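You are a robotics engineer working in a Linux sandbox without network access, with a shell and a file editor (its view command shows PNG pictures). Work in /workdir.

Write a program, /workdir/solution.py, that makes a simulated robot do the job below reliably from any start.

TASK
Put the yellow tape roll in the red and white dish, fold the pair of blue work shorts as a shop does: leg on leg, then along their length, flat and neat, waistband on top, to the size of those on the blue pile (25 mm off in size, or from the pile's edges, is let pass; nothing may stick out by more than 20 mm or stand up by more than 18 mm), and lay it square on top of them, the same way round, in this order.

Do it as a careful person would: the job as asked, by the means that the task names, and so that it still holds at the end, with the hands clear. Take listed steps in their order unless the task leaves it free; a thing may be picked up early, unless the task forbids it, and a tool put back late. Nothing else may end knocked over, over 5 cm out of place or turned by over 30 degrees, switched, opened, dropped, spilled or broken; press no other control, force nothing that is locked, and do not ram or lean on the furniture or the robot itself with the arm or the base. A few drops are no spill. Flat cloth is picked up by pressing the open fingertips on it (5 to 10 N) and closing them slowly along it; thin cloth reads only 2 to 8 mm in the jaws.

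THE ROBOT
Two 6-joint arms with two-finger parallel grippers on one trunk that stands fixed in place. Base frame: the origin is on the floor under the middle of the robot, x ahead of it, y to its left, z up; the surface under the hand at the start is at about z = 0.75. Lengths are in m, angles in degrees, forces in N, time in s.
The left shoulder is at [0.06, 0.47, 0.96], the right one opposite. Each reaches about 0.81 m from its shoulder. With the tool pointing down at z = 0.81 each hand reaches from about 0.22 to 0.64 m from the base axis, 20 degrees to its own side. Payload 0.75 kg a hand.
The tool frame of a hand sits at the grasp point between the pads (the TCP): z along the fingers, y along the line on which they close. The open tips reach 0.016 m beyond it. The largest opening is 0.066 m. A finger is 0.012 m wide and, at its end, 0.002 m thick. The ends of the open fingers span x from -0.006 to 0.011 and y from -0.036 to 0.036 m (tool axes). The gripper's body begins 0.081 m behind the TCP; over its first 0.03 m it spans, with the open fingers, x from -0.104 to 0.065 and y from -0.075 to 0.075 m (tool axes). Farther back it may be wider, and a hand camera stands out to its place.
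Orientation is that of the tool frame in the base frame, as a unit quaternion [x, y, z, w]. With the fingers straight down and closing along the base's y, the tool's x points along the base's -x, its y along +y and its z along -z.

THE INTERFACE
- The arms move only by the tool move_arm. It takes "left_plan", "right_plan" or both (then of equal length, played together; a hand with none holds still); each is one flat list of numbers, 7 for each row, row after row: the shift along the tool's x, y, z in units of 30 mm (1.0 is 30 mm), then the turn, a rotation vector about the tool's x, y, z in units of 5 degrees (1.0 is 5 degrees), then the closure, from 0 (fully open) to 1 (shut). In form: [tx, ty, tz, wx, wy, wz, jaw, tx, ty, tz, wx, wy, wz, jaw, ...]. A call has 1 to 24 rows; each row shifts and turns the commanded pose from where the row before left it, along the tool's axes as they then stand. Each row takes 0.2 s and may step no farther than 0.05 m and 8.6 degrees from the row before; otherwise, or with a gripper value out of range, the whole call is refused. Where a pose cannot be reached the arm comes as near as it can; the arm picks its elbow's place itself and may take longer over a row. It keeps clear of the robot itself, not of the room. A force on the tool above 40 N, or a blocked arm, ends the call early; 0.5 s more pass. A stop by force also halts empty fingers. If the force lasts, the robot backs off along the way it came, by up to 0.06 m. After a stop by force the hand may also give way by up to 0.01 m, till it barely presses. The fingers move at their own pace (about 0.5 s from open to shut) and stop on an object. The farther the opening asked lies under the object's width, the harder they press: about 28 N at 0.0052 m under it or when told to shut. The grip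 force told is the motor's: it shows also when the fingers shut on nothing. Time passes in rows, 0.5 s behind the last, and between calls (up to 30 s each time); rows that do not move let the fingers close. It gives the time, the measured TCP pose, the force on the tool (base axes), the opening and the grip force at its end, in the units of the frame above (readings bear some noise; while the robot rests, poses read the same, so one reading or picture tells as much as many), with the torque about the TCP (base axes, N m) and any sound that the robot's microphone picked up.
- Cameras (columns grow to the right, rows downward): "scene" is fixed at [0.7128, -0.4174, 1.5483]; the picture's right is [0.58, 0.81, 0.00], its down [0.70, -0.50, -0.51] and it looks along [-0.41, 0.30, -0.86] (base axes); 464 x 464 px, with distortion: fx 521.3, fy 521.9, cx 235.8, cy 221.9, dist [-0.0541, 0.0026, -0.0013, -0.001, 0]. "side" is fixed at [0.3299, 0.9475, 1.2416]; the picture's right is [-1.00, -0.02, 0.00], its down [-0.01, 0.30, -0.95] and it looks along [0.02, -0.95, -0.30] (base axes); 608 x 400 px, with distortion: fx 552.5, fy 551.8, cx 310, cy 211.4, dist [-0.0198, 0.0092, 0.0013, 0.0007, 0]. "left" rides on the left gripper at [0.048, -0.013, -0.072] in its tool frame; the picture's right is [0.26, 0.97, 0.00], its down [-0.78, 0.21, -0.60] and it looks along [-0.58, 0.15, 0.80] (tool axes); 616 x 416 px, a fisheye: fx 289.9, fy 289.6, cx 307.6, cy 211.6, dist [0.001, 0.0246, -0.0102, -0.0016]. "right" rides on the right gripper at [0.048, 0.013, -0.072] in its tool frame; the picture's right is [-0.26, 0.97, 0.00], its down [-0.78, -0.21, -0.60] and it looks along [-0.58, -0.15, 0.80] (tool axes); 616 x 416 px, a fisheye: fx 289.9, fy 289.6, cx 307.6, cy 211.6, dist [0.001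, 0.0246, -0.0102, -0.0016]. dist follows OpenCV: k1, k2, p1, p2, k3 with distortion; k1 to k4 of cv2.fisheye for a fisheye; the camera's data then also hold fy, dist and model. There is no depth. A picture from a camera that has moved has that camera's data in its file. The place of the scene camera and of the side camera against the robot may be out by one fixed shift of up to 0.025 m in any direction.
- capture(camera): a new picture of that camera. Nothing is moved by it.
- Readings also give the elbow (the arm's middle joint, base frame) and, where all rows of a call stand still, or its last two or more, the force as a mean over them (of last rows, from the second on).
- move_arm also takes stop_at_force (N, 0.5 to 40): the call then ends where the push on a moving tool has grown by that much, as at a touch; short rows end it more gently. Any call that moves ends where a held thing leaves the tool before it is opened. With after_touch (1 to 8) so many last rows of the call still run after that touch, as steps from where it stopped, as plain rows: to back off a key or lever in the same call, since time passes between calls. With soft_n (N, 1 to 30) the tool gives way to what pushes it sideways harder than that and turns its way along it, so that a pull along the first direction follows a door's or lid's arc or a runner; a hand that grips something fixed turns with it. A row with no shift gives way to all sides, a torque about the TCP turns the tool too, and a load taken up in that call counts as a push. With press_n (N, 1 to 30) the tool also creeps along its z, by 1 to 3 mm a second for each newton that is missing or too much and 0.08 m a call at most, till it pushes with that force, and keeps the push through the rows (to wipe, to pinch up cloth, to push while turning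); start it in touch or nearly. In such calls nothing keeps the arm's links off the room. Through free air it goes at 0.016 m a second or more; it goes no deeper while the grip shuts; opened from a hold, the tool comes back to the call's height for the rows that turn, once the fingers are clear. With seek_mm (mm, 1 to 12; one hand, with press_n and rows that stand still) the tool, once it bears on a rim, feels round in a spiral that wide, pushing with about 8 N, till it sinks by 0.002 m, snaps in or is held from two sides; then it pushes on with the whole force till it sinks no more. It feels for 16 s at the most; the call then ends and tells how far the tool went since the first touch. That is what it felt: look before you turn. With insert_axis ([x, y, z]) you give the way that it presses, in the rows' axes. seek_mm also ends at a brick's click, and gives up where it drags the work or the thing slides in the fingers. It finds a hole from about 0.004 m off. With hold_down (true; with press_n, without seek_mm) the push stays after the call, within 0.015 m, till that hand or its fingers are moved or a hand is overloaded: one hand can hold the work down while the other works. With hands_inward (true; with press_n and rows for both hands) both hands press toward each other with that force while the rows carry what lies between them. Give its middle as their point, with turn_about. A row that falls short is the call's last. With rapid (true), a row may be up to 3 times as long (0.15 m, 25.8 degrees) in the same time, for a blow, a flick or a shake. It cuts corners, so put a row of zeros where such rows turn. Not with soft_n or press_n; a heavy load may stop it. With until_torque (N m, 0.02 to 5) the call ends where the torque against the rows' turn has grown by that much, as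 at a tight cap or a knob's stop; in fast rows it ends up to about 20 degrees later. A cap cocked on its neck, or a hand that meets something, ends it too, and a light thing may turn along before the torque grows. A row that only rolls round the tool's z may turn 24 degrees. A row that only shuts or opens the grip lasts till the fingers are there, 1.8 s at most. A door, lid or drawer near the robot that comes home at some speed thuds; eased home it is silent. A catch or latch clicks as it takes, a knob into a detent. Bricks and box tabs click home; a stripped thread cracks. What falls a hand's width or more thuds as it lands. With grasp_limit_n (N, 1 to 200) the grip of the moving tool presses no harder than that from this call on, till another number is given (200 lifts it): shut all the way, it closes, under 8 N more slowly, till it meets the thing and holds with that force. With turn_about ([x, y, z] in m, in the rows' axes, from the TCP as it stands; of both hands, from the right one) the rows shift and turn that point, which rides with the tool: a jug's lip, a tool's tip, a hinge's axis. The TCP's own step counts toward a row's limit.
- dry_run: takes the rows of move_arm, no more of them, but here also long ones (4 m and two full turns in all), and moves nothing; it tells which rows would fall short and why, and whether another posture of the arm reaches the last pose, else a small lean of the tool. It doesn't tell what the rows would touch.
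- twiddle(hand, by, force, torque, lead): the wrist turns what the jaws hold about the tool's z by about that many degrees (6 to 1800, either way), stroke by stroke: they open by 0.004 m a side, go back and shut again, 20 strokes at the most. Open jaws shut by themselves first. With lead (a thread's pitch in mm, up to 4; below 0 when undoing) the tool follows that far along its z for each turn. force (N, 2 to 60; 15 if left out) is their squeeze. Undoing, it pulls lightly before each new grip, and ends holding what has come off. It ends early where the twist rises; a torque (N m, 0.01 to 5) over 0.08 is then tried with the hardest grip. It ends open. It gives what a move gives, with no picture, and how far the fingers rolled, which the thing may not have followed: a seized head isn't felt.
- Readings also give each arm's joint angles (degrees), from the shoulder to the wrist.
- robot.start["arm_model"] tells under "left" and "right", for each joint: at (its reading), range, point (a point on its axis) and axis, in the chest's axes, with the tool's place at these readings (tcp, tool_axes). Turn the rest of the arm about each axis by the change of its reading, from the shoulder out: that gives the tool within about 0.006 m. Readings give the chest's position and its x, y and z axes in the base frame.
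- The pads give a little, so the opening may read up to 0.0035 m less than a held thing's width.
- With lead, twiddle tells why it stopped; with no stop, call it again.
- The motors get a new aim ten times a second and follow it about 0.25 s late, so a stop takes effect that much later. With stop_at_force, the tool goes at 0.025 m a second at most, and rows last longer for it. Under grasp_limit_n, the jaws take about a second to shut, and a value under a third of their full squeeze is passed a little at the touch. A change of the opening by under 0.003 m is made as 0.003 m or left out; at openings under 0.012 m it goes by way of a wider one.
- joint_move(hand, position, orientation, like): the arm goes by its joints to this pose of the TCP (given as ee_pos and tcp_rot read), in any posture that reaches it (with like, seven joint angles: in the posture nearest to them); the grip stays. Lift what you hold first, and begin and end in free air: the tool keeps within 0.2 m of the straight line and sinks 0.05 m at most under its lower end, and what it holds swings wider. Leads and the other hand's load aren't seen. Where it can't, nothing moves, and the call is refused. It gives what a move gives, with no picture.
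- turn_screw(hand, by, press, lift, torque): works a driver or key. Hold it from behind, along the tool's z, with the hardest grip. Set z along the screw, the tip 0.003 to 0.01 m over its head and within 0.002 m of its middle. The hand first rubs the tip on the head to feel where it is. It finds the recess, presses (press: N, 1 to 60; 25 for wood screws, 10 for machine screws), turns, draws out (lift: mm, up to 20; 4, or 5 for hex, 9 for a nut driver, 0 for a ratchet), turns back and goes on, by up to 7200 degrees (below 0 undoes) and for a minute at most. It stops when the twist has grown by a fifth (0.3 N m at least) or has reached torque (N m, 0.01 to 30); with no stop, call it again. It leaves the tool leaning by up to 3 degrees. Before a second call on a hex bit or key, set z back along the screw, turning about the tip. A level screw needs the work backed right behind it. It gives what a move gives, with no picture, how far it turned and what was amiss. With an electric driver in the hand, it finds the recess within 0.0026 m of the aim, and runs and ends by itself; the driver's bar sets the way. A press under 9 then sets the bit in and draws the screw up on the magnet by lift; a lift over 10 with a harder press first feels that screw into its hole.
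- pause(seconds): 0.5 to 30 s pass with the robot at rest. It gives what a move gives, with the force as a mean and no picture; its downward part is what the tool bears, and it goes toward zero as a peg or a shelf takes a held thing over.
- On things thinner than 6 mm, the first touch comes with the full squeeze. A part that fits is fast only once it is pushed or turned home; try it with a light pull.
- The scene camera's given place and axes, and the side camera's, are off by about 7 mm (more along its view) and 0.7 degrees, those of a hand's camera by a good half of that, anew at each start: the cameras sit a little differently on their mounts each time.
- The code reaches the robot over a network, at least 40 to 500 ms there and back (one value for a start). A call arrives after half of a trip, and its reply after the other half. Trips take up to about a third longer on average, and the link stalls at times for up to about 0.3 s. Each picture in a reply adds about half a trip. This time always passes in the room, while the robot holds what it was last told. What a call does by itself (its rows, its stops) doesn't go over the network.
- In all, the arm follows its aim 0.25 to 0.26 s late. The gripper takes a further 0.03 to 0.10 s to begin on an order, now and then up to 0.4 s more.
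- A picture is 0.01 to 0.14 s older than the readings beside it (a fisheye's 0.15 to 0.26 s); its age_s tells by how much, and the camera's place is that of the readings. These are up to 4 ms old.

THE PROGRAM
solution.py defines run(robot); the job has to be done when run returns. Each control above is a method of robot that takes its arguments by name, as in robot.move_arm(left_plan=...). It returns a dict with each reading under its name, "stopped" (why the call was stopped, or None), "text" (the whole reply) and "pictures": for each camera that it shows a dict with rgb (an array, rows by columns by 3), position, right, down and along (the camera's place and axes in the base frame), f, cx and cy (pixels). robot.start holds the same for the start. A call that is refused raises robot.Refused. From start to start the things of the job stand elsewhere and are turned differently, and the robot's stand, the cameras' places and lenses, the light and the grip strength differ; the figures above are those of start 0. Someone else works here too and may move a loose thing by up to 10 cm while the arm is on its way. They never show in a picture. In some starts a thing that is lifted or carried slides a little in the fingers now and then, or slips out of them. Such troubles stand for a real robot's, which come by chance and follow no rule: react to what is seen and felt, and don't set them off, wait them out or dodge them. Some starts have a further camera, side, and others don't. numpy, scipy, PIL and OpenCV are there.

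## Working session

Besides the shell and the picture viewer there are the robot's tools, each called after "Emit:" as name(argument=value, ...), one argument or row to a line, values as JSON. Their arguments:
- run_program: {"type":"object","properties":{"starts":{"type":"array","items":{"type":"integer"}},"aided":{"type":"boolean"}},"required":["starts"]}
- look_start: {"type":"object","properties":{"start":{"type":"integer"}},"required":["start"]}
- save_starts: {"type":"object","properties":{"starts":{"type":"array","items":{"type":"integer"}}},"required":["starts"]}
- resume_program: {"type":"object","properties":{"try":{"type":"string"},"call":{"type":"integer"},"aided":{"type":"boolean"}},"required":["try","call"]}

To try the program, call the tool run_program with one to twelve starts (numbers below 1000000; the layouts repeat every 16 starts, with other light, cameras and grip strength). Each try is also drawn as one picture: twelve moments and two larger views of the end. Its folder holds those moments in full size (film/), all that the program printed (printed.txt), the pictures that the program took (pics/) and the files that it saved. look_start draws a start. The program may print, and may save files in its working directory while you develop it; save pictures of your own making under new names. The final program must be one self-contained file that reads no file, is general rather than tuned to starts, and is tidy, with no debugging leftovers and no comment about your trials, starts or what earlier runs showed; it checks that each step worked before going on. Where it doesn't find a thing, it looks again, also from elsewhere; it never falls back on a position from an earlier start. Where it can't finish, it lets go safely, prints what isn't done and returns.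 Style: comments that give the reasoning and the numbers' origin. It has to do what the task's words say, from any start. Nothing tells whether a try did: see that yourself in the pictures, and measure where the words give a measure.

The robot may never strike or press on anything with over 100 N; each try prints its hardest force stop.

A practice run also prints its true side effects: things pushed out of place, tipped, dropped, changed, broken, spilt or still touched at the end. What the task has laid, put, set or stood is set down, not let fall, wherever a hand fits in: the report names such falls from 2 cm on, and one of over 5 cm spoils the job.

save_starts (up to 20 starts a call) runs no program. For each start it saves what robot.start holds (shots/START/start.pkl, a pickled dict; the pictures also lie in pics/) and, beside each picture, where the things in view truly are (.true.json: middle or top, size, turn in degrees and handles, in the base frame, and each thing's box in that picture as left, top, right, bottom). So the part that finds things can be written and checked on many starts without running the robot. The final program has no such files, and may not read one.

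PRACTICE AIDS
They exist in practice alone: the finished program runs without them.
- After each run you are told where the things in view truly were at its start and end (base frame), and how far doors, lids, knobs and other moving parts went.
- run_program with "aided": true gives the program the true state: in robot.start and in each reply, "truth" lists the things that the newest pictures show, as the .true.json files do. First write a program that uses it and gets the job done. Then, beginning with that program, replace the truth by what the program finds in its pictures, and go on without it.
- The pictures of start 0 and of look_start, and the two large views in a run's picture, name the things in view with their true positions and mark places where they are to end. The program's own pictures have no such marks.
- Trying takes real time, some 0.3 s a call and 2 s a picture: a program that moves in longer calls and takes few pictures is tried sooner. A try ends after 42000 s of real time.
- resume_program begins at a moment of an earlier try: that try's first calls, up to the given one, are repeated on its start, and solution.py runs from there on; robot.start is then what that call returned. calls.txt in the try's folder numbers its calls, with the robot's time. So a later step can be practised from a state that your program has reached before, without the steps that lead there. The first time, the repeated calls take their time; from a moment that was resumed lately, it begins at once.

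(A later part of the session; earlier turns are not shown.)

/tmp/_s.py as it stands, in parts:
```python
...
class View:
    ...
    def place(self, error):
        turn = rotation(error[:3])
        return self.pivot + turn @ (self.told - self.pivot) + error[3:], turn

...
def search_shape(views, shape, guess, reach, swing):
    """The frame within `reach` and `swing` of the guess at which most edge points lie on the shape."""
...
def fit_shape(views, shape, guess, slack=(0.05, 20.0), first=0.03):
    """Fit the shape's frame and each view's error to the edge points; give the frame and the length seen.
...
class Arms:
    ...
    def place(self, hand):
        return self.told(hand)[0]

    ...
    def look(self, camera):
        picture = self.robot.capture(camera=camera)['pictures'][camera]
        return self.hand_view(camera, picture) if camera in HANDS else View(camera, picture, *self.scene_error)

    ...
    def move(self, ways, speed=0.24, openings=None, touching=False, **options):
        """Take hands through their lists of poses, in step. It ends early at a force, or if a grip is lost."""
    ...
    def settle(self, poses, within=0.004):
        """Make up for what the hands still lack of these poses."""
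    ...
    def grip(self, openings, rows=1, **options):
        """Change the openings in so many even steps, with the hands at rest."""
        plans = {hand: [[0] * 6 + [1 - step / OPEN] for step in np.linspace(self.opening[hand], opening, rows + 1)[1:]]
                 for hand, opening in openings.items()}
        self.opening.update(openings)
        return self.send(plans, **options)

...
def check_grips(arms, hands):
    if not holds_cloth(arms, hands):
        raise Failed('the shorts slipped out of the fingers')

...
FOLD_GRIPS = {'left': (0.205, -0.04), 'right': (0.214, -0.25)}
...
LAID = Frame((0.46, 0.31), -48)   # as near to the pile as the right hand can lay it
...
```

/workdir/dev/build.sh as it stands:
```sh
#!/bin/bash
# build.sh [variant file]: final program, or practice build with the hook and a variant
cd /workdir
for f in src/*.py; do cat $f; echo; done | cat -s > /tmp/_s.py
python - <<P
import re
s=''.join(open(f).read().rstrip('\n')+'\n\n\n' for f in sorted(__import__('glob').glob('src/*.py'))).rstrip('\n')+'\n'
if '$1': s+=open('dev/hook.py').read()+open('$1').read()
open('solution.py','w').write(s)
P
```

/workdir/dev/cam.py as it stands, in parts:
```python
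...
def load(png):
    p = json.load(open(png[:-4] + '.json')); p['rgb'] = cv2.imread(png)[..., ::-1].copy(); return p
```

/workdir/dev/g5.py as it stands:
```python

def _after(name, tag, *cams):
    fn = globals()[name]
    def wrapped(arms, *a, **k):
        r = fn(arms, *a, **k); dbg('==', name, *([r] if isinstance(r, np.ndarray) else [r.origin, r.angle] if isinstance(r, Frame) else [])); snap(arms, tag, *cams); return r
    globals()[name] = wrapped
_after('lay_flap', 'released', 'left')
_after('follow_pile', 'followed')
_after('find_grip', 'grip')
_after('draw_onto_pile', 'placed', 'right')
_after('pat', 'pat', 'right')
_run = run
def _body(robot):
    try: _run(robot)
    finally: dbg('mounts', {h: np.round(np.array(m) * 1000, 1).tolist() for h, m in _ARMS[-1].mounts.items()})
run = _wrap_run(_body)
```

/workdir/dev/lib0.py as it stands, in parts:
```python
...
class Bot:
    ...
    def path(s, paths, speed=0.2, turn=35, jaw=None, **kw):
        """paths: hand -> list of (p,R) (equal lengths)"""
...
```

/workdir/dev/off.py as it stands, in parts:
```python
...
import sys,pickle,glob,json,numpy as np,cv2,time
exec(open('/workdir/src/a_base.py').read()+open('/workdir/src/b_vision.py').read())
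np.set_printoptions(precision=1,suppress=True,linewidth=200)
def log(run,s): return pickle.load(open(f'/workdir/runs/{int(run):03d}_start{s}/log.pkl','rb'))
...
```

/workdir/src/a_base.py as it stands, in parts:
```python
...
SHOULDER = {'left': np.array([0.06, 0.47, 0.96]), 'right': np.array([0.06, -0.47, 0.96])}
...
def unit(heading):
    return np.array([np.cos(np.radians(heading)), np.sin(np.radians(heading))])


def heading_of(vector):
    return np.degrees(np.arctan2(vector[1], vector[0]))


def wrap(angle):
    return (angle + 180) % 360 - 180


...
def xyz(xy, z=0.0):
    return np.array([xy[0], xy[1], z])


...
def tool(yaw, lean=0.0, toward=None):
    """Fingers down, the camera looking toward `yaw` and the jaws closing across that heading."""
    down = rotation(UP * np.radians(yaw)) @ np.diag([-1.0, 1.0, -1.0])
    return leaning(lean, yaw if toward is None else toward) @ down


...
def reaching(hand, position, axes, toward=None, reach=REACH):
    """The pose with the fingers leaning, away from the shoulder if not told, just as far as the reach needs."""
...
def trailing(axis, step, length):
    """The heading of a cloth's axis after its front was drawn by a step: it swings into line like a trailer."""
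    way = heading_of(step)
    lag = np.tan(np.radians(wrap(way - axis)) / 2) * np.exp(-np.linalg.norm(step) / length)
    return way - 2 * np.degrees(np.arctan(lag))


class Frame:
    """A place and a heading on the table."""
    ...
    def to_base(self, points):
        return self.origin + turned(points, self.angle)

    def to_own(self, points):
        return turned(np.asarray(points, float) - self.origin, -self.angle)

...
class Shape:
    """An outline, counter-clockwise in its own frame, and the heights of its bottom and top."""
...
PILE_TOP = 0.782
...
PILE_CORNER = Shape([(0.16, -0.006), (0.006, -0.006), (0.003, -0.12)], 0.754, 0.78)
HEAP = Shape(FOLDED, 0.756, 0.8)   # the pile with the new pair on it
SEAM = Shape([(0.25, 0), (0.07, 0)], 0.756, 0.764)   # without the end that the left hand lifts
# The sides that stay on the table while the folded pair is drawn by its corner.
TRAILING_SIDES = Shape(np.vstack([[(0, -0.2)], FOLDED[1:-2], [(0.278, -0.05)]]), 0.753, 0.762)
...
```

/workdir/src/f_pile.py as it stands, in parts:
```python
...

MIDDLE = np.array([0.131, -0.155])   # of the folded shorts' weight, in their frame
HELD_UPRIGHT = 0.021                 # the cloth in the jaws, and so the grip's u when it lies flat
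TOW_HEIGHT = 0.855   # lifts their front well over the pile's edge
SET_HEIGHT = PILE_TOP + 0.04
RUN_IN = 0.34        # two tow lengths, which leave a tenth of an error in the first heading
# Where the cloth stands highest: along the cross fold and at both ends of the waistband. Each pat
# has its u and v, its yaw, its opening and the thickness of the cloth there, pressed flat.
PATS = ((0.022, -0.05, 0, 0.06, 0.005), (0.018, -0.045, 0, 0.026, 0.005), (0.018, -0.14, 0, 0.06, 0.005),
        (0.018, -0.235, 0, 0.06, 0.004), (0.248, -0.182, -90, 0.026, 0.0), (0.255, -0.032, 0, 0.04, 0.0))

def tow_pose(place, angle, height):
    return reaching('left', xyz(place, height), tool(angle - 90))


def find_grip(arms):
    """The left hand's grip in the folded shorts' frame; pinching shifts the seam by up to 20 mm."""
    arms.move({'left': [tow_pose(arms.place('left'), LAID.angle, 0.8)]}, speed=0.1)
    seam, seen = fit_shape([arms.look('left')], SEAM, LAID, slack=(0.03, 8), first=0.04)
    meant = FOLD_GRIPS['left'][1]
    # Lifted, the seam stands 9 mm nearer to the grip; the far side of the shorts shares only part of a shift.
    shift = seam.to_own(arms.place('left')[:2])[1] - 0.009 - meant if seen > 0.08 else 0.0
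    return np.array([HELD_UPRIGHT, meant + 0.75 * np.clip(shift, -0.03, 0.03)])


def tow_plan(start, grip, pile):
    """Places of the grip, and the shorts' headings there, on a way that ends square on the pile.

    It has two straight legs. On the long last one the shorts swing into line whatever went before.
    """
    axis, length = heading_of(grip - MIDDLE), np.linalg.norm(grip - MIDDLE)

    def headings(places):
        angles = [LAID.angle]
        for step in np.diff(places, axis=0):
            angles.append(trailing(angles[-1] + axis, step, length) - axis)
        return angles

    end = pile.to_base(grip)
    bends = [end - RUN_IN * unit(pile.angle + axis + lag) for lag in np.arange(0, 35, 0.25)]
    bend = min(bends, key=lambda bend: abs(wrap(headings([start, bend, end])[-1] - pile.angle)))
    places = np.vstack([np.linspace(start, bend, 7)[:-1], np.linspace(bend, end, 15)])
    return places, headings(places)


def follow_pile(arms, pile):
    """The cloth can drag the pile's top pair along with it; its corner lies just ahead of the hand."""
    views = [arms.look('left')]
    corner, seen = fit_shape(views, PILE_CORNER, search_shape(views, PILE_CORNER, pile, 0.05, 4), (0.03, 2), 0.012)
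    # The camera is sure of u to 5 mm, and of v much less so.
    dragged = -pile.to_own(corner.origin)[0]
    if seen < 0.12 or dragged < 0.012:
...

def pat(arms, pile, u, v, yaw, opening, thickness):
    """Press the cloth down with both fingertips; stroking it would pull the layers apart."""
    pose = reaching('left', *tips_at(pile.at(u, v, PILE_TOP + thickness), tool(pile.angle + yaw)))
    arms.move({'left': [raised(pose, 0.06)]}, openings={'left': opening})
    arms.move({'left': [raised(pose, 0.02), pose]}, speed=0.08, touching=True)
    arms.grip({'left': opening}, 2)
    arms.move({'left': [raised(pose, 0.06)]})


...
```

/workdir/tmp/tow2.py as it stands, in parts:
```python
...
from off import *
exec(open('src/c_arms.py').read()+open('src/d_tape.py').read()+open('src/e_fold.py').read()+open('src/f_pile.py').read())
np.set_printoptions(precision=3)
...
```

View /workdir/tmp/a.png

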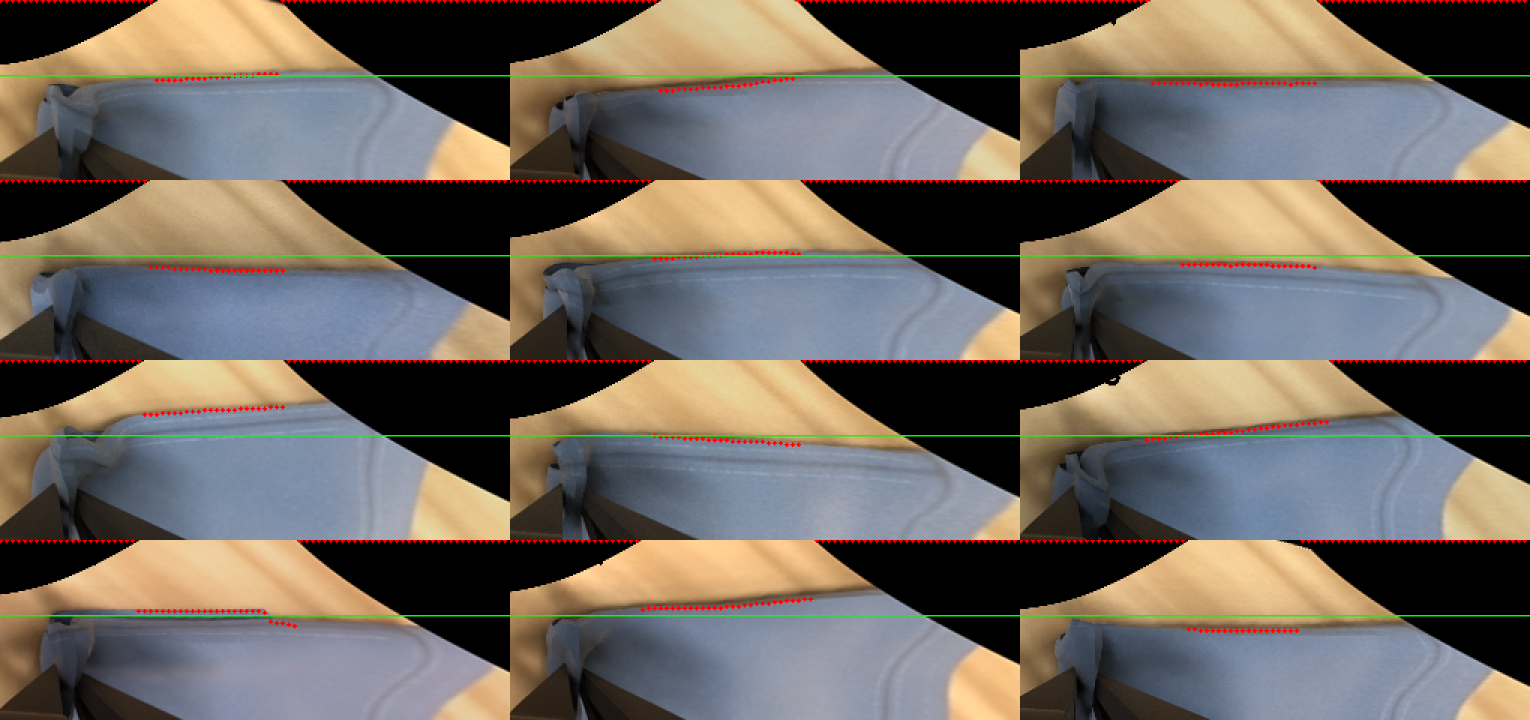

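```bash
cd /workdir; python - <<'E'
import pickle,glob,sys
sys.path.insert(0,'dev')
from off import *
st=pickle.load(open(sorted(glob.glob('shots/*/start.pkl'))[0],'rb'))
m=st['arm_model']['left']
print([ (j['range']) for j in (m['joints'] if 'joints' in m else m) ] if not isinstance(m,dict) or 'joints' in m else m)
for run,s in ((21,62),(19,46),(21,58),(21,65)):
    L=log(run,s)
    for e in L:
        if e[0].startswith('move draw_onto'): print(s,np.round(e[1]['left_ee_pos'],3).tolist(),e[1]['left_joint angles'])
E
grep -h "SHORT" runs/021_start*/dbg.txt runs/019_start*/dbg.txt | sed -E 's/^ *[0-9]+ t=[^ ]+ ([a-z_]+):.*SHORT (left|right) +row [0-9]+ \(row [0-9]+: ([^(;]*).*/\1 \2 \3/' | sort | uniq -c
```

```text
{'at': [58.48, 50.26, 0.0, 30.32, 0.12, 100.29, 58.35], 'range': [[-175.0, 175.0], [-104.0, 70.0], [0.0, 0.0], [2.0, 178.0], [-175.0, 175.0], [-105.0, 126.0], [-175.0, 175.0]], 'point': [[0.06, 0.47, -0.0481], [0.06, 0.47, 0.0], [0.06, 0.47, 0.0], [0.2005, 0.2409, 0.146], [0.3037, 0.0727, 0.1787], [0.3553, -0.0114, 0.1951], [0.3542, -0.0101, 0.0904]], 'axis': [[0.0, 0.0, -1.0], [0.8524, 0.5229, 0.0], [0.0, 0.0, 0.0], [0.8524, 0.5229, 0.0], [-0.5158, 0.8409, -0.1637], [0.8526, 0.5226, -0.002], [0.0097, -0.0119, 0.9999]], 'slides': [False, False, False, False, False, False, False], 'tcp': [0.3534, -0.009, -0.0046], 'tool_axes': [[-1.0, 0.0016, 0.0089], [0.0017, 0.9999, 0.0119], [-0.0089, 0.0119, -0.9999]]}
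62 [0.615, 0.472, 0.85] [-0.2, 44.8, 0.0, 61.0, -0.2, 70.5, -174.8]
62 [0.621, 0.477, 0.85] [-0.4, 45.4, 0.0, 59.8, -0.9, 70.0, -174.9]
62 [0.627, 0.482, 0.851] [-0.8, 45.5, 0.0, 59.6, -1.4, 68.5, -174.9]
62 [0.632, 0.486, 0.85] [-1.0, 46.0, 0.0, 58.9, -1.9, 67.9, -174.9]
62 [0.649, 0.525, 0.854] [-4.7, 48.2, 0.0, 54.3, -1.9, 67.4, -175.1]
62 [0.387, 0.648, 0.824] [-29.0, 17.3, 0.0, 115.9, 1.3, 44.6, -119.3]
62 [0.363, 0.656, 0.82] [-32.2, 15.4, 0.0, 120.1, 1.5, 42.1, -119.6]
62 [0.356, 0.656, 0.821] [-32.7, 14.5, 0.0, 121.4, 1.5, 41.8, -120.0]
62 [0.352, 0.657, 0.82] [-33.1, 14.3, 0.0, 121.8, 1.3, 41.8, -120.0]
62 [0.347, 0.654, 0.881] [-33.3, 5.8, 0.0, 119.1, 1.1, 53.5, -119.8]
46 [0.663, 0.499, 0.848] [-1.9, 49.2, 0.0, 53.9, -2.9, 63.7, -174.8]
46 [0.387, 0.634, 0.834] [-26.1, 14.8, 0.0, 117.5, -1.5, 44.7, -114.9]
46 [0.364, 0.646, 0.824] [-29.7, 13.6, 0.0, 121.9, -1.2, 41.1, -115.2]
46 [0.359, 0.646, 0.823] [-30.1, 13.1, 0.0, 123.1, -1.3, 40.0, -115.3]
46 [0.357, 0.648, 0.823] [-30.3, 13.1, 0.0, 123.2, -1.7, 40.0, -115.1]
46 [0.35, 0.648, 0.882] [-30.7, 4.7, 0.0, 120.5, -1.8, 51.8, -115.5]
58 [0.632, 0.461, 0.849] [1.3, 53.6, 0.0, 44.2, -1.1, 82.8, -175.4]
58 [0.376, 0.62, 0.838] [-24.2, 14.7, 0.0, 116.6, -2.9, 51.5, -118.8]
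58 [0.35, 0.636, 0.826] [-28.3, 13.9, 0.0, 120.9, -3.3, 47.8, -119.5]
58 [0.347, 0.639, 0.823] [-29.0, 13.8, 0.0, 121.9, -3.4, 45.9, -120.1]
58 [0.345, 0.641, 0.822] [-29.3, 13.8, 0.0, 122.3, -3.8, 45.5, -120.1]
58 [0.338, 0.641, 0.881] [-29.8, 5.9, 0.0, 119.2, -3.3, 57.7, -121.1]
65 [0.555, 0.433, 0.85] [2.7, 35.2, 0.0, 78.6, 4.4, 66.3, -158.6]
65 [0.307, 0.614, 0.833] [-33.0, 6.0, 0.0, 131.2, 5.3, 45.4, -127.2]
65 [0.282, 0.629, 0.822] [-38.2, 6.0, 0.0, 134.4, 5.4, 42.2, -130.3]
65 [0.28, 0.631, 0.822] [-38.5, 5.8, 0.0, 134.6, 4.7, 42.2, -130.5]
65 [0.278, 0.631, 0.822] [-38.7, 5.7, 0.0, 134.8, 4.5, 42.2, -130.3]
65 [0.273, 0.631, 0.885] [-39.1, -4.4, 0.0, 131.2, 3.5, 56.1, -128.8]
      1     fit SHORTS guess [ 0.171 -0.005] -6.0 -> [0.222 0.018] -0.2 seen 1.76 left w=[-2.9 -2.1  0.7] dp=[-0. -1.  1.] right w=[4.8 0.3 1. ] dp=[-0.  1.  0.]
      1     fit SHORTS guess [ 0.201 -0.055] 6.0 -> [0.226 0.017] -0.2 seen 1.74 left w=[-5.5  2.2  1.6] dp=[-0. -2.  1.] right w=[ 7.9  0.9 -0.6] dp=[-0.  2.  0.]
      1     fit SHORTS guess [ 0.231 -0.005] -6.0 -> [0.221 0.018] -0.5 seen 2.04 left w=[ 2.7  2.  -0.4] dp=[ 0.  3. -0.] right w=[2.1 0.1 2.5] dp=[-0. -3.  1.]
      1     fit SHORTS guess [ 0.231 -0.175] 6.0 -> [0.207 0.006] 2.8 seen 1.60 left w=[-0.7 -0.5  1.2] dp=[0. 0. 0.] right w=[8.1 1.3 2.7] dp=[ 0. -1.  1.]
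      1     fit SHORTS guess [ 0.261 -0.005] -6.0 -> [0.224 0.019] -0.3 seen 2.08 left w=[ 2.8  1.1 -3. ] dp=[0. 1. 0.] right w=[ 4.7 -1.1  4.5] dp=[ 0. -1.  1.]
      1     fit SHORTS guess [ 0.261 -0.005] -6.0 -> [0.225 0.013] -0.3 seen 1.96 left w=[ 2.9  0.7 -3. ] dp=[0. 1. 0.] right w=[ 3.9 -1.2  4.7] dp=[ 0. -2.  0.]
      1     fit SHORTS guess [ 0.265 -0.009] -12.0 -> [0.222 0.022] -1.0 seen 1.97 left w=[2.5 1.9 0.8] dp=[0. 1. 0.] right w=[-5.7 -2.6  1.2] dp=[ 0. -1.  0.]
      1     fit SHORTS guess [0.2  0.03] 0.0 -> [0.21  0.016] 1.0 seen 1.80 left w=[ 0.3  2.2 -0.7] dp=[-0.  2.  0.] right w=[-2.  -2.2 -1.2] dp=[ 0. -2.  1.]
      1     fit SHORTS guess [0.2  0.03] 0.0 -> [0.216 0.021] 0.0 seen 1.75 left w=[0.2 2.5 0.1] dp=[-0.  1.  0.] right w=[-2.5 -2.5 -2. ] dp=[ 0. -1.  1.]
      1     fit SHORTS guess [0.2  0.03] 0.0 -> [0.217 0.018] -0.0 seen 1.78 left w=[ 0.  -2.2  0.8] dp=[0. 1. 0.] right w=[-1.7 -0.8  1.5] dp=[-0. -1.  0.]
      1     fit SHORTS guess [0.2  0.03] 0.0 -> [0.221 0.022] -0.8 seen 1.77 left w=[ 0.1 -2.4  1.2] dp=[0. 0. 0.] right w=[-1.5 -0.7  0.1] dp=[-0.  0. -0.]
      1     fit SHORTS guess [0.2 0. ] 0.0 -> [0.214 0.016] -0.4 seen 1.77 left w=[3.6 0.2 0.2] dp=[-0. -1. -3.] right w=[-5.  -3.4  1.1] dp=[ 0.  1. -1.]
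      1     fit SHORTS guess [0.2 0. ] 0.0 -> [0.218 0.012] 0.2 seen 1.72 left w=[1.4 1.2 0.5] dp=[-0.  1.  0.] right w=[-2.3 -3.1 -2.9] dp=[ 0. -1.  1.]
      1     fit SHORTS guess [0.2 0. ] 0.0 -> [0.218 0.013] 0.4 seen 1.69 left w=[1.7 0.6 0. ] dp=[-1.  0. -0.] right w=[-1.5 -2.7 -2.5] dp=[ 0. -1.  1.]
      1     fit SHORTS guess [0.2 0. ] 0.0 -> [0.218 0.021] -0.1 seen 1.78 left w=[0.8 0.3 3.2] dp=[0. 1. 0.] right w=[1.1 0.9 0.3] dp=[-0. -1.  1.]
      1     fit SHORTS guess [0.201 0.005] 6.0 -> [0.219 0.015] 0.5 seen 1.78 left w=[ 3.4 -1.2  0.3] dp=[ 1. -0. -1.] right w=[2.  0.4 3. ] dp=[-1.  0.  0.]
      1     fit SHORTS guess [0.201 0.005] 6.0 -> [0.22  0.017] 0.1 seen 1.82 left w=[-0.4 -0.1 -0.2] dp=[-0.  1.  0.] right w=[ 4.5  0.1 -0.3] dp=[ 0. -1.  1.]
      1     fit SHORTS guess [0.201 0.005] 6.0 -> [0.222 0.017] -0.3 seen 1.82 left w=[-0.8 -0.6 -0.6] dp=[-0. -1.  0.] right w=[ 4.3 -0.  -1. ] dp=[ 0.  1. -0.]
      1     fit SHORTS guess [0.207 0.006] 2.8 -> [0.207 0.006] 2.8 seen 1.00 scene w=[-0.5  1.   0.7] dp=[-7. -3.  1.]
      1     fit SHORTS guess [0.21  0.016] 1.0 -> [0.21  0.016] 1.0 seen 1.61 scene w=[0.1 0.6 0.8] dp=[-8. -3.  6.]
      1     fit SHORTS guess [0.212 0.045] -18.0 -> [0.224 0.021] -0.5 seen 1.85 left w=[-1.1 -3.9  4. ] dp=[ 0. -1.  1.] right w=[ 3.9  2.3 -1.4] dp=[-0.  1. -0.]
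      1     fit SHORTS guess [0.214 0.016] -0.4 -> [0.214 0.016] -0.5 seen 1.65 scene w=[-0.4  0.2 -0.5] dp=[ -2. -13.   7.]
      1     fit SHORTS guess [0.214 0.02 ] 0.5 -> [0.215 0.02 ] 0.5 seen 2.10 scene w=[-0.3 -0.3  0. ] dp=[-10.  -9.   3.]
      1     fit SHORTS guess [0.216 0.021] 0.0 -> [0.216 0.021] 0.0 seen 1.68 scene w=[ 0.2 -0.   0.1] dp=[-5.  0.  6.]
      1     fit SHORTS guess [0.217 0.018] -0.0 -> [0.217 0.018] -0.0 seen 1.39 scene w=[-0.3  0.8 -0.4] dp=[-20.  -5.   0.]
      1     fit SHORTS guess [0.218 0.012] 0.2 -> [0.218 0.012] 0.2 seen 1.66 scene w=[ 0.  -0.1 -0.1] dp=[-6. -4.  8.]
      1     fit SHORTS guess [0.218 0.013] 0.4 -> [0.218 0.013] 0.5 seen 1.57 scene w=[-0.1  0.3  0.7] dp=[-4. -6.  6.]
      1     fit SHORTS guess [0.218 0.021] -0.1 -> [0.218 0.021] -0.1 seen 1.73 scene w=[ 0.2  0.5 -0.2] dp=[-6.  7.  3.]
      1     fit SHORTS guess [0.219 0.015] 0.5 -> [0.219 0.015] 0.5 seen 1.53 scene w=[-0.   0.8  0.4] dp=[-0. -4. 12.]
      1     fit SHORTS guess [0.219 0.02 ] -0.1 -> [0.219 0.02 ] -0.1 seen 1.46 scene w=[ 0.   0.3 -0.3] dp=[-13.  -6.   5.]
      1     fit SHORTS guess [0.219 0.021] -1.1 -> [0.219 0.021] -1.0 seen 1.40 scene w=[-0.2 -0.6 -0.7] dp=[10. 12. 27.]
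      1     fit SHORTS guess [0.219 0.025] -0.9 -> [0.219 0.025] -0.9 seen 1.64 scene w=[-0.4 -0.3 -0.6] dp=[ 8. -5.  1.]
      1     fit SHORTS guess [0.22  0.017] 0.1 -> [0.22  0.017] 0.1 seen 1.86 scene w=[ 0.1  0.2 -0.1] dp=[ 3.  8. 10.]
      1     fit SHORTS guess [0.221 0.018] -0.5 -> [0.221 0.018] -0.5 seen 1.57 scene w=[-0.2  0.5 -0. ] dp=[-0. -4. 12.]
      1     fit SHORTS guess [0.221 0.022] -0.3 -> [0.221 0.022] -0.3 seen 1.35 scene w=[-0.7  0.  -1.1] dp=[-10.  -1.  -2.]
      1     fit SHORTS guess [0.221 0.022] -0.8 -> [0.222 0.022] -0.8 seen 1.41 scene w=[-0.4 -0.  -0.9] dp=[-8. -3.  4.]
      1     fit SHORTS guess [0.222 0.017] -0.3 -> [0.222 0.017] -0.3 seen 1.79 scene w=[-0.3 -0.1 -0.5] dp=[ 3. -7. 12.]
      1     fit SHORTS guess [0.222 0.017] -1.1 -> [0.222 0.017] -1.1 seen 1.54 scene w=[-0.6 -0.3 -0.6] dp=[  9. -10.   2.]
      1     fit SHORTS guess [0.222 0.018] -0.2 -> [0.222 0.018] -0.2 seen 1.79 scene w=[0.4 0.3 0.1] dp=[ 6. 12. 13.]
      1     fit SHORTS guess [0.222 0.021] -0.2 -> [0.222 0.021] -0.2 seen 1.21 scene w=[-0.3  0.6 -0.5] dp=[-17.  -3.  -0.]
      1     fit SHORTS guess [0.222 0.021] -0.7 -> [0.222 0.021] -0.7 seen 0.98 scene w=[-0.2  0.9 -1.1] dp=[-12.  12.   4.]
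      1     fit SHORTS guess [0.222 0.021] 0.1 -> [0.221 0.021] 0.1 seen 1.73 scene w=[ 0.2  0.4 -0.2] dp=[-4.  8.  2.]
      1     fit SHORTS guess [0.222 0.022] -1.0 -> [0.222 0.022] -1.0 seen 1.69 scene w=[-0.4 -0.1 -0.6] dp=[ 2. -9.  7.]
      1     fit SHORTS guess [0.222 0.024] -0.8 -> [0.222 0.024] -0.7 seen 1.78 scene w=[-0.2 -0.6 -0.5] dp=[11. 12. 24.]
      1     fit SHORTS guess [0.223 0.021] -0.6 -> [0.223 0.021] -0.6 seen 0.92 scene w=[-0.4 -0.1 -0.8] dp=[-7. -2.  6.]
      1     fit SHORTS guess [0.223 0.021] -0.6 -> [0.223 0.021] -0.6 seen 1.35 scene w=[-0.8 -0.  -1.1] dp=[-8. -2. -1.]
      1     fit SHORTS guess [0.224 0.013] 0.7 -> [0.224 0.013] 0.6 seen 2.02 scene w=[ 0.2 -1.  -0.1] dp=[-2. -4.  8.]
      1     fit SHORTS guess [0.224 0.018] -0.8 -> [0.224 0.018] -0.8 seen 1.79 scene w=[-0.9  0.8 -0.7] dp=[ -6. -13.  15.]
      1     fit SHORTS guess [0.224 0.019] -0.3 -> [0.224 0.019] -0.3 seen 2.05 scene w=[ 0.3 -0.8 -0.2] dp=[-4. -2.  8.]
      1     fit SHORTS guess [0.224 0.019] -0.8 -> [0.224 0.019] -0.8 seen 1.14 scene w=[-0.8 -0.1 -0.4] dp=[  1. -12.   2.]
      1     fit SHORTS guess [0.224 0.019] -0.9 -> [0.224 0.019] -0.9 seen 1.42 scene w=[-0.3  0.3 -0.5] dp=[  4. -10.   5.]
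      1     fit SHORTS guess [0.224 0.02 ] -0.5 -> [0.224 0.02 ] -0.5 seen 1.00 scene w=[-0.   0.1 -0.4] dp=[-11.  -6.   7.]
      1     fit SHORTS guess [0.224 0.021] -0.5 -> [0.224 0.021] -0.5 seen 1.74 scene w=[-0.1  0.1  0.2] dp=[9. 5. 9.]
      1     fit SHORTS guess [0.225 0.013] -0.3 -> [0.225 0.013] -0.3 seen 1.55 scene w=[-0.5  0.3  0.2] dp=[  5. -15.  -1.]
      1     fit SHORTS guess [0.225 0.013] 0.4 -> [0.225 0.013] 0.4 seen 1.54 scene w=[-0.3  0.5  0.5] dp=[  6. -14.  -1.]
      1     fit SHORTS guess [0.226 0.017] -0.2 -> [0.226 0.017] -0.2 seen 1.78 scene w=[-0.2  0.1 -0.4] dp=[-2.  2. -2.]
      1     fit SHORTS guess [0.226 0.017] 0.1 -> [0.226 0.017] 0.1 seen 1.25 scene w=[-0.3 -0.1 -0.4] dp=[ 6. -4. 14.]
      1     fit SHORTS guess [0.226 0.023] -1.0 -> [0.226 0.023] -1.0 seen 1.37 scene w=[-0.7 -0.2 -0.4] dp=[  2. -10.   3.]
      1     fit SHORTS guess [0.227 0.017] 0.2 -> [0.227 0.017] 0.2 seen 1.76 scene w=[ 0.1  0.1 -0. ] dp=[ 8.  9. 10.]
      1     fit SHORTS guess [0.227 0.019] -0.7 -> [0.227 0.019] -0.6 seen 2.14 scene w=[-0.3 -0.6 -0.3] dp=[-7. -9.  4.]
      1     fit SHORTS guess [0.228 0.024] -0.2 -> [0.228 0.024] -0.2 seen 1.61 scene w=[0.  0.1 0.3] dp=[13.  8.  9.]
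      1     fit SHORTS guess [0.228 0.024] -1.4 -> [0.228 0.024] -1.3 seen 1.87 scene w=[-0.8  0.7 -0.9] dp=[ -5. -11.  14.]
      1     fit SHORTS guess [0.228 0.024] -1.6 -> [0.228 0.024] -1.6 seen 1.57 scene w=[-0.3 -0.  -0.7] dp=[ 4. -8.  3.]
      1     fit SHORTS guess [0.23  0.015] -0.4 -> [0.23  0.015] -0.4 seen 1.80 scene w=[0.3 0.1 0.1] dp=[11. 10. 14.]
      1     fit SHORTS guess [0.23  0.026] -1.7 -> [0.23  0.026] -1.7 seen 1.41 scene w=[-0.1  0.5 -1.3] dp=[-9. 14.  5.]
      1     fit SHORTS guess [0.23 0.03] 0.0 -> [0.214 0.02 ] 0.5 seen 1.75 left w=[-4.6 -3.3 -0.2] dp=[ 0.  2. -0.] right w=[-0.7 -0.6  1.2] dp=[ 0. -2.  0.]
      1     fit SHORTS guess [0.23 0.03] 0.0 -> [0.219 0.02 ] -0.1 seen 1.94 left w=[-2.8 -0.4 -1.5] dp=[0. 2. 0.] right w=[0.4 0.4 2.1] dp=[ 0. -2.  1.]
      1     fit SHORTS guess [0.23 0.03] 0.0 -> [0.221 0.022] -0.3 seen 1.81 left w=[ 1.6 -2.   1.6] dp=[0. 1. 0.] right w=[-0.1  2.2  4.9] dp=[-0. -1.  0.]
      1     fit SHORTS guess [0.23 0.03] 0.0 -> [0.222 0.021] -0.2 seen 1.79 left w=[-1.9 -1.4  0.1] dp=[-1. -2. -2.] right w=[-1.1 -1.3  0.8] dp=[ 1.  2. -2.]
      1     fit SHORTS guess [0.23 0.03] 0.0 -> [0.222 0.021] -0.7 seen 1.83 left w=[ 1.3 -2.5  1.8] dp=[1. 2. 1.] right w=[-0.4  1.6  4.4] dp=[-1. -2. -0.]
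      1     fit SHORTS guess [0.23 0.03] 0.0 -> [0.222 0.021] 0.1 seen 1.76 left w=[0.6 0.1 3.1] dp=[-0. -0. -2.] right w=[ 1.   0.7 -0.1] dp=[ 0.  0. -0.]
      1     fit SHORTS guess [0.23 0.03] 0.0 -> [0.223 0.021] -0.6 seen 1.82 left w=[-1.8 -1.2  0.4] dp=[-1. -1. -1.] right w=[-1.1 -1.2 -0.2] dp=[ 1.  1. -1.]
      1     fit SHORTS guess [0.23 0.03] 0.0 -> [0.226 0.017] 0.1 seen 1.80 left w=[-1.3 -0.4 -0.5] dp=[ 0. -2. -2.] right w=[ 4.2  0.6 -0.7] dp=[-0.  2. -2.]
      1     fit SHORTS guess [0.23 0.03] 0.0 -> [0.226 0.023] -1.0 seen 2.04 left w=[-2.8 -1.1 -1.7] dp=[ 0. -1.  0.] right w=[-0.5  0.1  1.7] dp=[ 0.  1. -0.]
      1     fit SHORTS guess [0.23 0.03] 0.0 -> [0.227 0.017] 0.2 seen 1.83 left w=[-0.9 -0.2  0. ] dp=[ 0. -1. -1.] right w=[ 4.3  0.6 -0.3] dp=[-0.  1. -1.]
      1     fit SHORTS guess [0.23 0.03] 0.0 -> [0.228 0.024] -0.2 seen 1.86 left w=[-3.5 -1.8  3.7] dp=[-0. -2. -2.] right w=[ 3.3  2.7 -1.4] dp=[ 0.  2. -3.]
      1     fit SHORTS guess [0.23 0.03] 0.0 -> [0.23  0.015] -0.4 seen 1.84 left w=[-3.4 -0.7  1.1] dp=[0. 2. 1.] right w=[4.2 1.2 0.6] dp=[-0. -2. -0.]
      1     fit SHORTS guess [0.23 0.06] 0.0 -> [0.219 0.025] -0.9 seen 1.71 left w=[-5.7  0.9  5.3] dp=[ 0. -0.  1.] right w=[-3.4 -1.2 -1.4] dp=[-0.  0.  0.]
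      1     fit SHORTS guess [0.23 0.06] 0.0 -> [0.222 0.024] -0.8 seen 2.02 left w=[-1.7  1.2  0.3] dp=[0. 1. 0.] right w=[-3.6  0.6  2.2] dp=[-0. -1.  0.]
      1     fit SHORTS guess [0.231 0.005] 6.0 -> [0.224 0.013] 0.7 seen 1.85 left w=[ 2.4 -1.5 -2.7] dp=[ 1.  0. -1.] right w=[4.7 0.1 5.4] dp=[-1. -0.  1.]
      1     fit SHORTS guess [0.231 0.005] 6.0 -> [0.225 0.013] 0.4 seen 1.83 left w=[ 2.4 -2.1 -2.3] dp=[ 1. -1. -2.] right w=[4.3 0.1 5.6] dp=[-1.  1. -1.]
      1     fit SHORTS guess [0.231 0.012] 1.2 -> [0.231 0.012] 1.2 seen 1.69 scene w=[-0.4  0.6  0.9] dp=[ 4.  4. 11.]
      1     fit SHORTS guess [0.231 0.025] -6.0 -> [0.219 0.021] -1.1 seen 1.82 left w=[-0.2  2.  -0.2] dp=[-1.  1. -0.] right w=[-3.6 -0.1  1.5] dp=[ 1. -1. -0.]
      1     fit SHORTS guess [0.231 0.025] -6.0 -> [0.222 0.017] -1.1 seen 1.82 left w=[-3.4  3.9  4.8] dp=[-1.  1. -0.] right w=[-3.2 -2.1 -2.6] dp=[ 1. -1.  1.]
      1     fit SHORTS guess [0.231 0.025] -6.0 -> [0.224 0.018] -0.8 seen 1.84 left w=[-0.8  0.7  1.8] dp=[ 0.  1. -1.] right w=[ 0.6 -0.1  2.6] dp=[-0. -1.  0.]
      1     fit SHORTS guess [0.231 0.025] -6.0 -> [0.224 0.019] -0.8 seen 1.82 left w=[-2.1  1.2 -2.2] dp=[-0.  0. -2.] right w=[-0.7 -0.1  1.5] dp=[ 0. -0. -1.]
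      1     fit SHORTS guess [0.231 0.025] -6.0 -> [0.224 0.019] -0.9 seen 1.84 left w=[-1.   0.6  1.6] dp=[ 0.  1. -1.] right w=[ 0.4 -0.2  3.1] dp=[-0. -1.  0.]
      1     fit SHORTS guess [0.231 0.025] -6.0 -> [0.224 0.02 ] -0.5 seen 1.83 left w=[-2.3  1.8 -1.7] dp=[-1.  0. -2.] right w=[0.2 0.1 1.3] dp=[ 1. -0. -0.]
      1     fit SHORTS guess [0.232 0.014] 0.0 -> [0.232 0.014] 0.0 seen 1.74 scene w=[-0.3  0.  -0.3] dp=[ 2.  1. -2.]
      1     fit SHORTS guess [0.26 0.03] 0.0 -> [0.227 0.019] -0.7 seen 1.88 left w=[-6.   1.5 -1.2] dp=[-2. -2. -0.] right w=[-0.1 -1.2 -0.5] dp=[ 2.  2. -3.]
      1     fit SHORTS guess [0.26 0.03] 0.0 -> [0.231 0.012] 1.2 seen 1.87 left w=[-1.4  4.   2.9] dp=[ 0.  1. -1.] right w=[7.  2.6 1.4] dp=[-0. -1. -2.]
      1     fit SHORTS guess [0.26 0.03] 0.0 -> [0.232 0.014] 0.0 seen 1.87 left w=[-1.7  3.6  2.1] dp=[ 1.  2. -2.] right w=[6.7 2.5 0.2] dp=[-1. -2. -2.]
      1     fit SHORTS guess [0.261 0.025] -6.0 -> [0.223 0.021] -0.6 seen 2.05 left w=[ 2.8 -0.6  1.7] dp=[ 0.  2. -0.] right w=[0.7 2.2 4.9] dp=[-0. -2.  1.]
      1     fit SHORTS guess [0.261 0.025] -6.0 -> [0.228 0.024] -1.4 seen 1.85 left w=[-1.2 -0.6  2.2] dp=[ 0. -0.  0.] right w=[ 0.5 -0.   2.4] dp=[-0.  0.  0.]
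      1     fit SHORTS guess [0.261 0.025] -6.0 -> [0.228 0.024] -1.6 seen 2.03 left w=[-1.4 -0.7  2.1] dp=[ 0. -0.  0.] right w=[ 0.4 -0.1  2.9] dp=[-0.  0.  0.]
      1     fit SHORTS guess [0.261 0.025] -6.0 -> [0.23  0.026] -1.7 seen 2.05 left w=[ 2.5 -1.6  2.4] dp=[ 0. -0.  0.] right w=[0.4 1.6 3.6] dp=[-0.  0.  0.]
      1 approach right joint 2 at its end 
      6 draw_onto_pile left joint 6 at its end 
      4 lift right joint 2 at its end 
      6 pat left the arm would meet the robot's body
      1 touch right joint 2 at its end 
```

```bash
cd /workdir; grep -H "SHORT [lr]" runs/021_start*/dbg.txt runs/019_start*/dbg.txt | grep -v "joint 6" | sed -E 's/runs.0(..)_start([0-9]+).dbg.txt: *[0-9]+ t=[^ ]+/\1 \2/; s/F=.*SHORT//; s/\(1 is at the shoulder\)//' | cut -c1-190
```

```text
21 62 approach:665 move R n=4 p=[0.288 0.085 0.833] d=[-1  1 48]  right row 2 (row 2: joint 2 at its end ; short by 0.007 m and 1.0 degrees)
21 62 touch:656 move R n=2 p=[0.291 0.081 0.771] d=[ 2 -4  3]  right row 2 (row 2: joint 2 at its end ; short by 0.006 m and 2.0 degrees)
21 62 lift:676 move R n=3 p=[0.291 0.081 0.788] d=[ 0 -1 -9]  right row 3 (row 3: joint 2 at its end ; short by 0.012 m and 0.0 degrees)
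21 64 pat:1135 move L n=6 p=[0.225 0.462 0.815] d=[-1  0 13]  left  row 6 (row 6: the arm would meet the robot's body; short by 0.009 m and 0.0 degrees)
19 46 lift:676 move R n=3 p=[0.276 0.088 0.779] d=[  2  -2 -20]  right row 2 (row 2: joint 2 at its end ; short by 0.018 m and 1.0 degrees)
19 48 pat:1122 move L n=6 p=[0.219 0.552 0.811] d=[ 1 -1  8]  left  row 6 (row 6: the arm would meet the robot's body; short by 0.007 m and 0.0 degrees)
19 48 pat:1122 move L n=5 p=[0.221 0.458 0.819] d=[ 0  0 17]  left  row 4 (row 4: the arm would meet the robot's body; short by 0.007 m and 0.0 degrees)
19 48 pat:1122 move L n=2 p=[0.221 0.458 0.819] d=[-1  0 17]  left  row 1 (row 1: the arm would meet the robot's body; short by 0.008 m and 0.0 degrees)
19 48 pat:1122 move L n=2 p=[0.221 0.458 0.819] d=[-1  0 17]  left  row 1 (row 1: the arm would meet the robot's body; short by 0.009 m and 0.0 degrees)
19 48 pat:1122 move L n=2 p=[0.221 0.458 0.819] d=[-1  0 17]  left  row 1 (row 1: the arm would meet the robot's body; short by 0.009 m and 0.0 degrees)
19 49 lift:676 move R n=3 p=[0.277 0.096 0.797] d=[2 5 2]  right row 3 (row 3: joint 2 at its end ; short by 0.01 m and 0.0 degrees)
19 54 lift:676 move R n=3 p=[0.272 0.101 0.801] d=[3 7 5]  right row 3 (row 3: joint 2 at its end ; short by 0.011 m and 0.0 degrees)
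```

```bash
cd /workdir; cp -r src tmp/src_021; python - <<'E'
s=open('src/a_base.py').read()
s=s.replace("SEAM = Shape([(0.25, 0), (0.07, 0)], 0.756, 0.764)   # without the end that the left hand lifts\n","")
open('src/a_base.py','w').write(s)
s=open('src/f_pile.py').read()
a=s.index("MIDDLE = "); b=s.index("# Where the cloth stands highest")
s=s[:a]+'''MIDDLE = np.array([0.131, -0.155])   # of the folded shorts' weight, in their frame
TOW_GRIP = np.array([0.021, FOLD_GRIPS['left'][1]])   # the jaws hold the first 21 mm upright
RUN_IN = 0.34        # twice the way from the middle to the grip, which leaves a tenth of a heading's error
SET_HEIGHT = PILE_TOP + 0.04
# The grip's height by the way that is left. The legs sag under the top half, and the pile's waist
# corner, 0.3 m before the end, would catch in them; so they are lifted well over it.
TOW_HEIGHTS = np.array([(0, SET_HEIGHT), (0.07, 0.855), (0.12, 0.855), (0.19, 0.915), (0.32, 0.915), (0.4, 0.855)])
'''+s[b:]
a=s.index("def tow_pose("); b=s.index("def pat(")
s=s[:a]+'''def tow_pose(place, angle, height):
    """The hand turns with the shorts, but stays 15 degrees short of its wrist's stop at 175."""
    yaw = max(angle - 90, heading_of(place[:2] - SHOULDER['left'][:2]) - 160)
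    return reaching('left', xyz(place, height), tool(yaw))


def tow_plan(start, pile):
    """The hand's poses on a way that ends square on the pile.

    It has two straight legs. On the long last one the shorts swing into line whatever went before.
    """
    axis, length = heading_of(TOW_GRIP - MIDDLE), np.linalg.norm(TOW_GRIP - MIDDLE)

    def headings(places):
        angles = [LAID.angle]
        for step in np.diff(places, axis=0):
            angles.append(trailing(angles[-1] + axis, step, length) - axis)
        return angles

    end = pile.to_base(TOW_GRIP)
    bends = [end - RUN_IN * unit(pile.angle + axis + lag) for lag in np.arange(0, 35, 0.25)]
    bend = min(bends, key=lambda bend: abs(wrap(headings([start, bend, end])[-1] - pile.angle)))
    places = np.vstack([np.linspace(start, bend, 7)[:-1], np.linspace(bend, end, 15)])
    to_go = np.r_[np.cumsum(np.linalg.norm(np.diff(places[::-1], axis=0), axis=1))[::-1], 0]
    return [tow_pose(*step) for step in zip(places, headings(places), np.interp(to_go, *TOW_HEIGHTS.T))]


def follow_pile(arms, pile):
    """Look at the pile's corner just ahead of the hand; from so near, its u is sure to 3 mm."""
    views = [arms.look('left')]
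    corner, seen = fit_shape(views, PILE_CORNER, search_shape(views, PILE_CORNER, pile, 0.05, 4), (0.03, 2), 0.012)
    if seen < 0.12:
        return pile
    ahead = pile.to_own(corner.origin)[0]
    # More than the far look can err by means that the cloth has dragged the top pair. That turns
    # it too, so its middle has gone less far, and more along the hand's way, than its corner.
    dragged = max(0.0, -ahead - 0.008)
    return Frame(pile.to_base((0.8 * ahead, 0.5 * dragged)), pile.angle)


def draw_onto_pile(arms, pile):
    """Gives the pile's frame as it was last seen."""
    poses = tow_plan(arms.place('left')[:2], pile)
    for leg in (poses[:7], poses[7:-1]):
        arms.move({'left': leg}, speed=0.15)
        check_grips(arms, ['left'])
    pile = follow_pile(arms, pile)
    end = tow_pose(pile.to_base(TOW_GRIP), pile.angle, SET_HEIGHT)
    arms.move({'left': [end]}, speed=0.1)
    arms.settle({'left': end}, 0.003)
    arms.grip({'left': 0.033})
    arms.move({'left': [tow_pose(pile.to_base(TOW_GRIP + (back, 0)), pile.angle, SET_HEIGHT + rise)
                        for back, rise in ((-0.01, 0.045), (0.0, 0.065))]})
    return pile


'''+s[b:]
open('src/f_pile.py','w').write(s)
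s=open('dev/g5.py').read().replace("_after('find_grip', 'grip')\n","_after('check_fold', 'folded', 'left')\n")
open('dev/g5.py','w').write(s)
E
dev/build.sh dev/g5.py; sed -n 1,60p dev/mock.py | head -80
```

```text
"""kinematic stand-in: catches exceptions, refused rows, unreachable poses and body clashes before a slow try"""
import sys, pickle, json, os, importlib.util, numpy as np
from scipy.spatial.transform import Rotation as Rot
SH = {'left': np.array([0.06, 0.47, 0.96]), 'right': np.array([0.06, -0.47, 0.96])}
def joints(h, p, R):
    w = p - 0.2 * R[:, 2] - SH[h]; d = np.linalg.norm(w); az = np.arctan2(w[1], w[0]); r = np.hypot(w[0], w[1])
    if d > 0.605: return d, None
    a = np.arccos(np.clip((0.306**2 + d * d - 0.09) / (2 * 0.306 * d), -1, 1)); el = np.arctan2(w[2], r) + a
    e = 0.306 * np.array([np.cos(el) * np.cos(az), np.cos(el) * np.sin(az), np.sin(el)])
    f = (w - e) / 0.3; side = np.array([-np.sin(az), np.cos(az), 0]); z = R[:, 2]
    pitch = np.degrees(np.arccos(np.clip(f @ z, -1, 1))); ax = np.cross(f, z); ax /= np.linalg.norm(ax) + 1e-9
    r4 = np.degrees(np.arctan2(np.cross(side, ax) @ f, side @ ax)); r6 = np.degrees(np.arctan2(np.cross(ax, R[:, 1]) @ z, ax @ R[:, 1]))
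    return d, (np.degrees(az), 90 - np.degrees(el), r4, pitch, r6)
BODY = np.array([[x, y, z] for x, ys, z in ((-0.104, 0.02, -0.081), (-0.02, 0.075, -0.081), (0.03, 0.075, -0.081), (0.065, 0.04, -0.081), (0.065, 0.04, -0.11), (0.03, 0.075, -0.11), (-0.03, 0.075, -0.11), (0.03, 0.04, -0.2), (-0.03, 0.04, -0.2)) for y in (-ys, ys)])
PILES = [(0.358,0.531,-88),(0.389,0.516,-90),(0.372,0.513,-86),(0.395,0.512,-87),(0.386,0.521,-89),(0.364,0.53,-84),(0.373,0.54,-89),(0.353,0.547,-89),(0.421,0.521,-91),(0.49,0.539,-89),(0.463,0.52,-90),(0.454,0.536,-94)]
W = {}; SKIP = ('send', 'path', 'go', 'go2', 'fix', 'still', 'press', 'pinch', 'move', 'settle', 'grip', 'shut', 'move_arm')
class Refused(Exception): pass
class Mock:
    Refused = Refused
    def __init__(s, k):
        s.start = pickle.load(open(f'/workdir/shots/{k}/start.pkl', 'rb')); s.r = {a: b for a, b in s.start.items() if a not in ('pictures', 'arm_model')}
        T = {}
        for f in sorted(os.listdir(f'/workdir/shots/{k}/pics')):
            if f.endswith('true.json'):
                for o in json.load(open(f'/workdir/shots/{k}/pics/' + f))['things']: T[o['name']] = o
        s.T = list(T.values()); s.start['truth'] = s.T; s.n = 0; s.k = k; s.tape = np.array(T['yellow tape roll']['centre'][:2]); s.dish = np.array(T['red and white dish']['centre'][:2])
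        s.P = {h: (np.array(s.r[h + '_ee_pos']), Rot.from_quat(s.r[h + '_tcp_rot']).as_matrix()) for h in SH}
    def move_arm(s, left_plan=None, right_plan=None, **kw):
        s.n += 1; plans = {h: np.array(p).reshape(-1, 7) for h, p in (('left', left_plan), ('right', right_plan)) if p is not None}
        ns = {len(p) for p in plans.values()}; assert len(ns) == 1 and 1 <= max(ns) <= 24, ns
        warn = {}
        for i in range(max(ns)):
            for h, rows in plans.items():
                row = rows[i]; p, R = s.P[h]; k = 3 if kw.get('rapid') else 1
                assert np.linalg.norm(row[:3]) * 0.03 <= 0.05 * k and 0 <= row[6] <= 1, row
                assert np.linalg.norm(row[3:6]) * 5 <= (24 if np.abs(row[:5]).max() < 1e-9 else 8.6 * k), row
                p = p + R @ row[:3] * 0.03; R = R @ Rot.from_rotvec(np.radians(row[3:6] * 5)).as_matrix(); s.P[h] = (p, R)
                d, q = joints(h, p, R)
                if d > 0.597: warn[h + ' reach'] = max(warn.get(h + ' reach', 0), round(d, 3))
                if q and q[3] > 124: warn[h + ' pitch'] = round(q[3])
                if q and q[3] < 8: warn[h + ' singular'] = round(q[3])
                if q and abs(q[4]) > 168: warn[h + ' roll'] = round(q[4])
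                B = p + BODY @ R.T
                if ((B[:, 0] < 0.185) & (B[:, 2] < 0.838)).any() or (p[0] < 0.19 and p[2] < 0.85): warn[h + ' platform'] = np.round(p, 3)
                if (B[:, 2] < 0.765).any(): warn[h + ' table'] = np.round(p, 3)
                st_ = [f.name for f in __import__('traceback').extract_stack()]
                s.r[h + '_gripper_width'] = max(0.066 * (1 - row[6]), 0.013 if 'put_tape_in_dish' in st_ else 0.006); s.r[h + '_grip_force'] = 28 if row[6] > 0.95 else 0; s.r['stopped'] = None
                if 'set_tape_down' in st_ and row[6] < 0.9: s.tape = s.dish
            Bs = [s.P[h][0] + BODY @ s.P[h][1].T for h in SH]
            dd = np.linalg.norm(Bs[0][:, None] - Bs[1][None], axis=2).min()
            if dd < 0.05: warn['hands'] = round(dd, 3)
            s.r['t'] += 0.2
        s.r['t'] += 0.7
        st = [f for f in __import__('traceback').extract_stack() if 'solution' in f.filename and f.name not in SKIP]
        for k, v in warn.items(): W.setdefault(('%s:%d' % (st[-1].name, st[-1].lineno), k), {})[s.k] = v
        for h in SH: s.r[h + '_ee_pos'] = np.round(s.P[h][0], 4).tolist(); s.r[h + '_tcp_rot'] = Rot.from_matrix(s.P[h][1]).as_quat().tolist()
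        return dict(s.r, pictures={})
    def pause(s, seconds): s.r['t'] += seconds; return dict(s.r)
    def capture(s, camera):
        s.n += 1
```

```bash
cd /workdir; dev/build.sh; timeout 500 python dev/mock.py 0 7 9 10 11 2>&1 | cut -c1-200 | tail -25; dev/build.sh dev/g5.py
```

```text
Not done: laying them square on the pile. Reason: cloth shows beyond the edges of the pile.
0 174s; Not done: laying them square on the pile. Reason: cloth shows beyond the edges of the pile.
7 174s; Not done: laying them square on the pile. Reason: cloth shows beyond the edges of the pile.
9 175s; Not done: laying them square on the pile. Reason: cloth shows beyond the edges of the pile.
10 175s; Not done: laying them square on the pile. Reason: cloth shows beyond the edges of the pile.
11 176s; 
approach:664 hands starts [0, 7, 9, 10, 11] e.g. 0.049
touch:654 hands starts [0, 7, 9, 10, 11] e.g. 0.045
touch:655 hands starts [0, 7, 9, 10, 11] e.g. 0.049
touch:658 hands starts [0, 7, 9, 10, 11] e.g. 0.049
pinch_fold:1024 hands starts [0, 7, 9, 10, 11] e.g. 0.049
lift:675 hands starts [0, 7, 9, 10, 11] e.g. 0.039
fold_along_length:1049 hands starts [0, 7, 9, 10, 11] e.g. 0.037
fold_along_length:1052 hands starts [0, 7, 9, 10, 11] e.g. 0.049
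fold_along_length:1054 hands starts [0, 7, 9, 10, 11] e.g. 0.047
```

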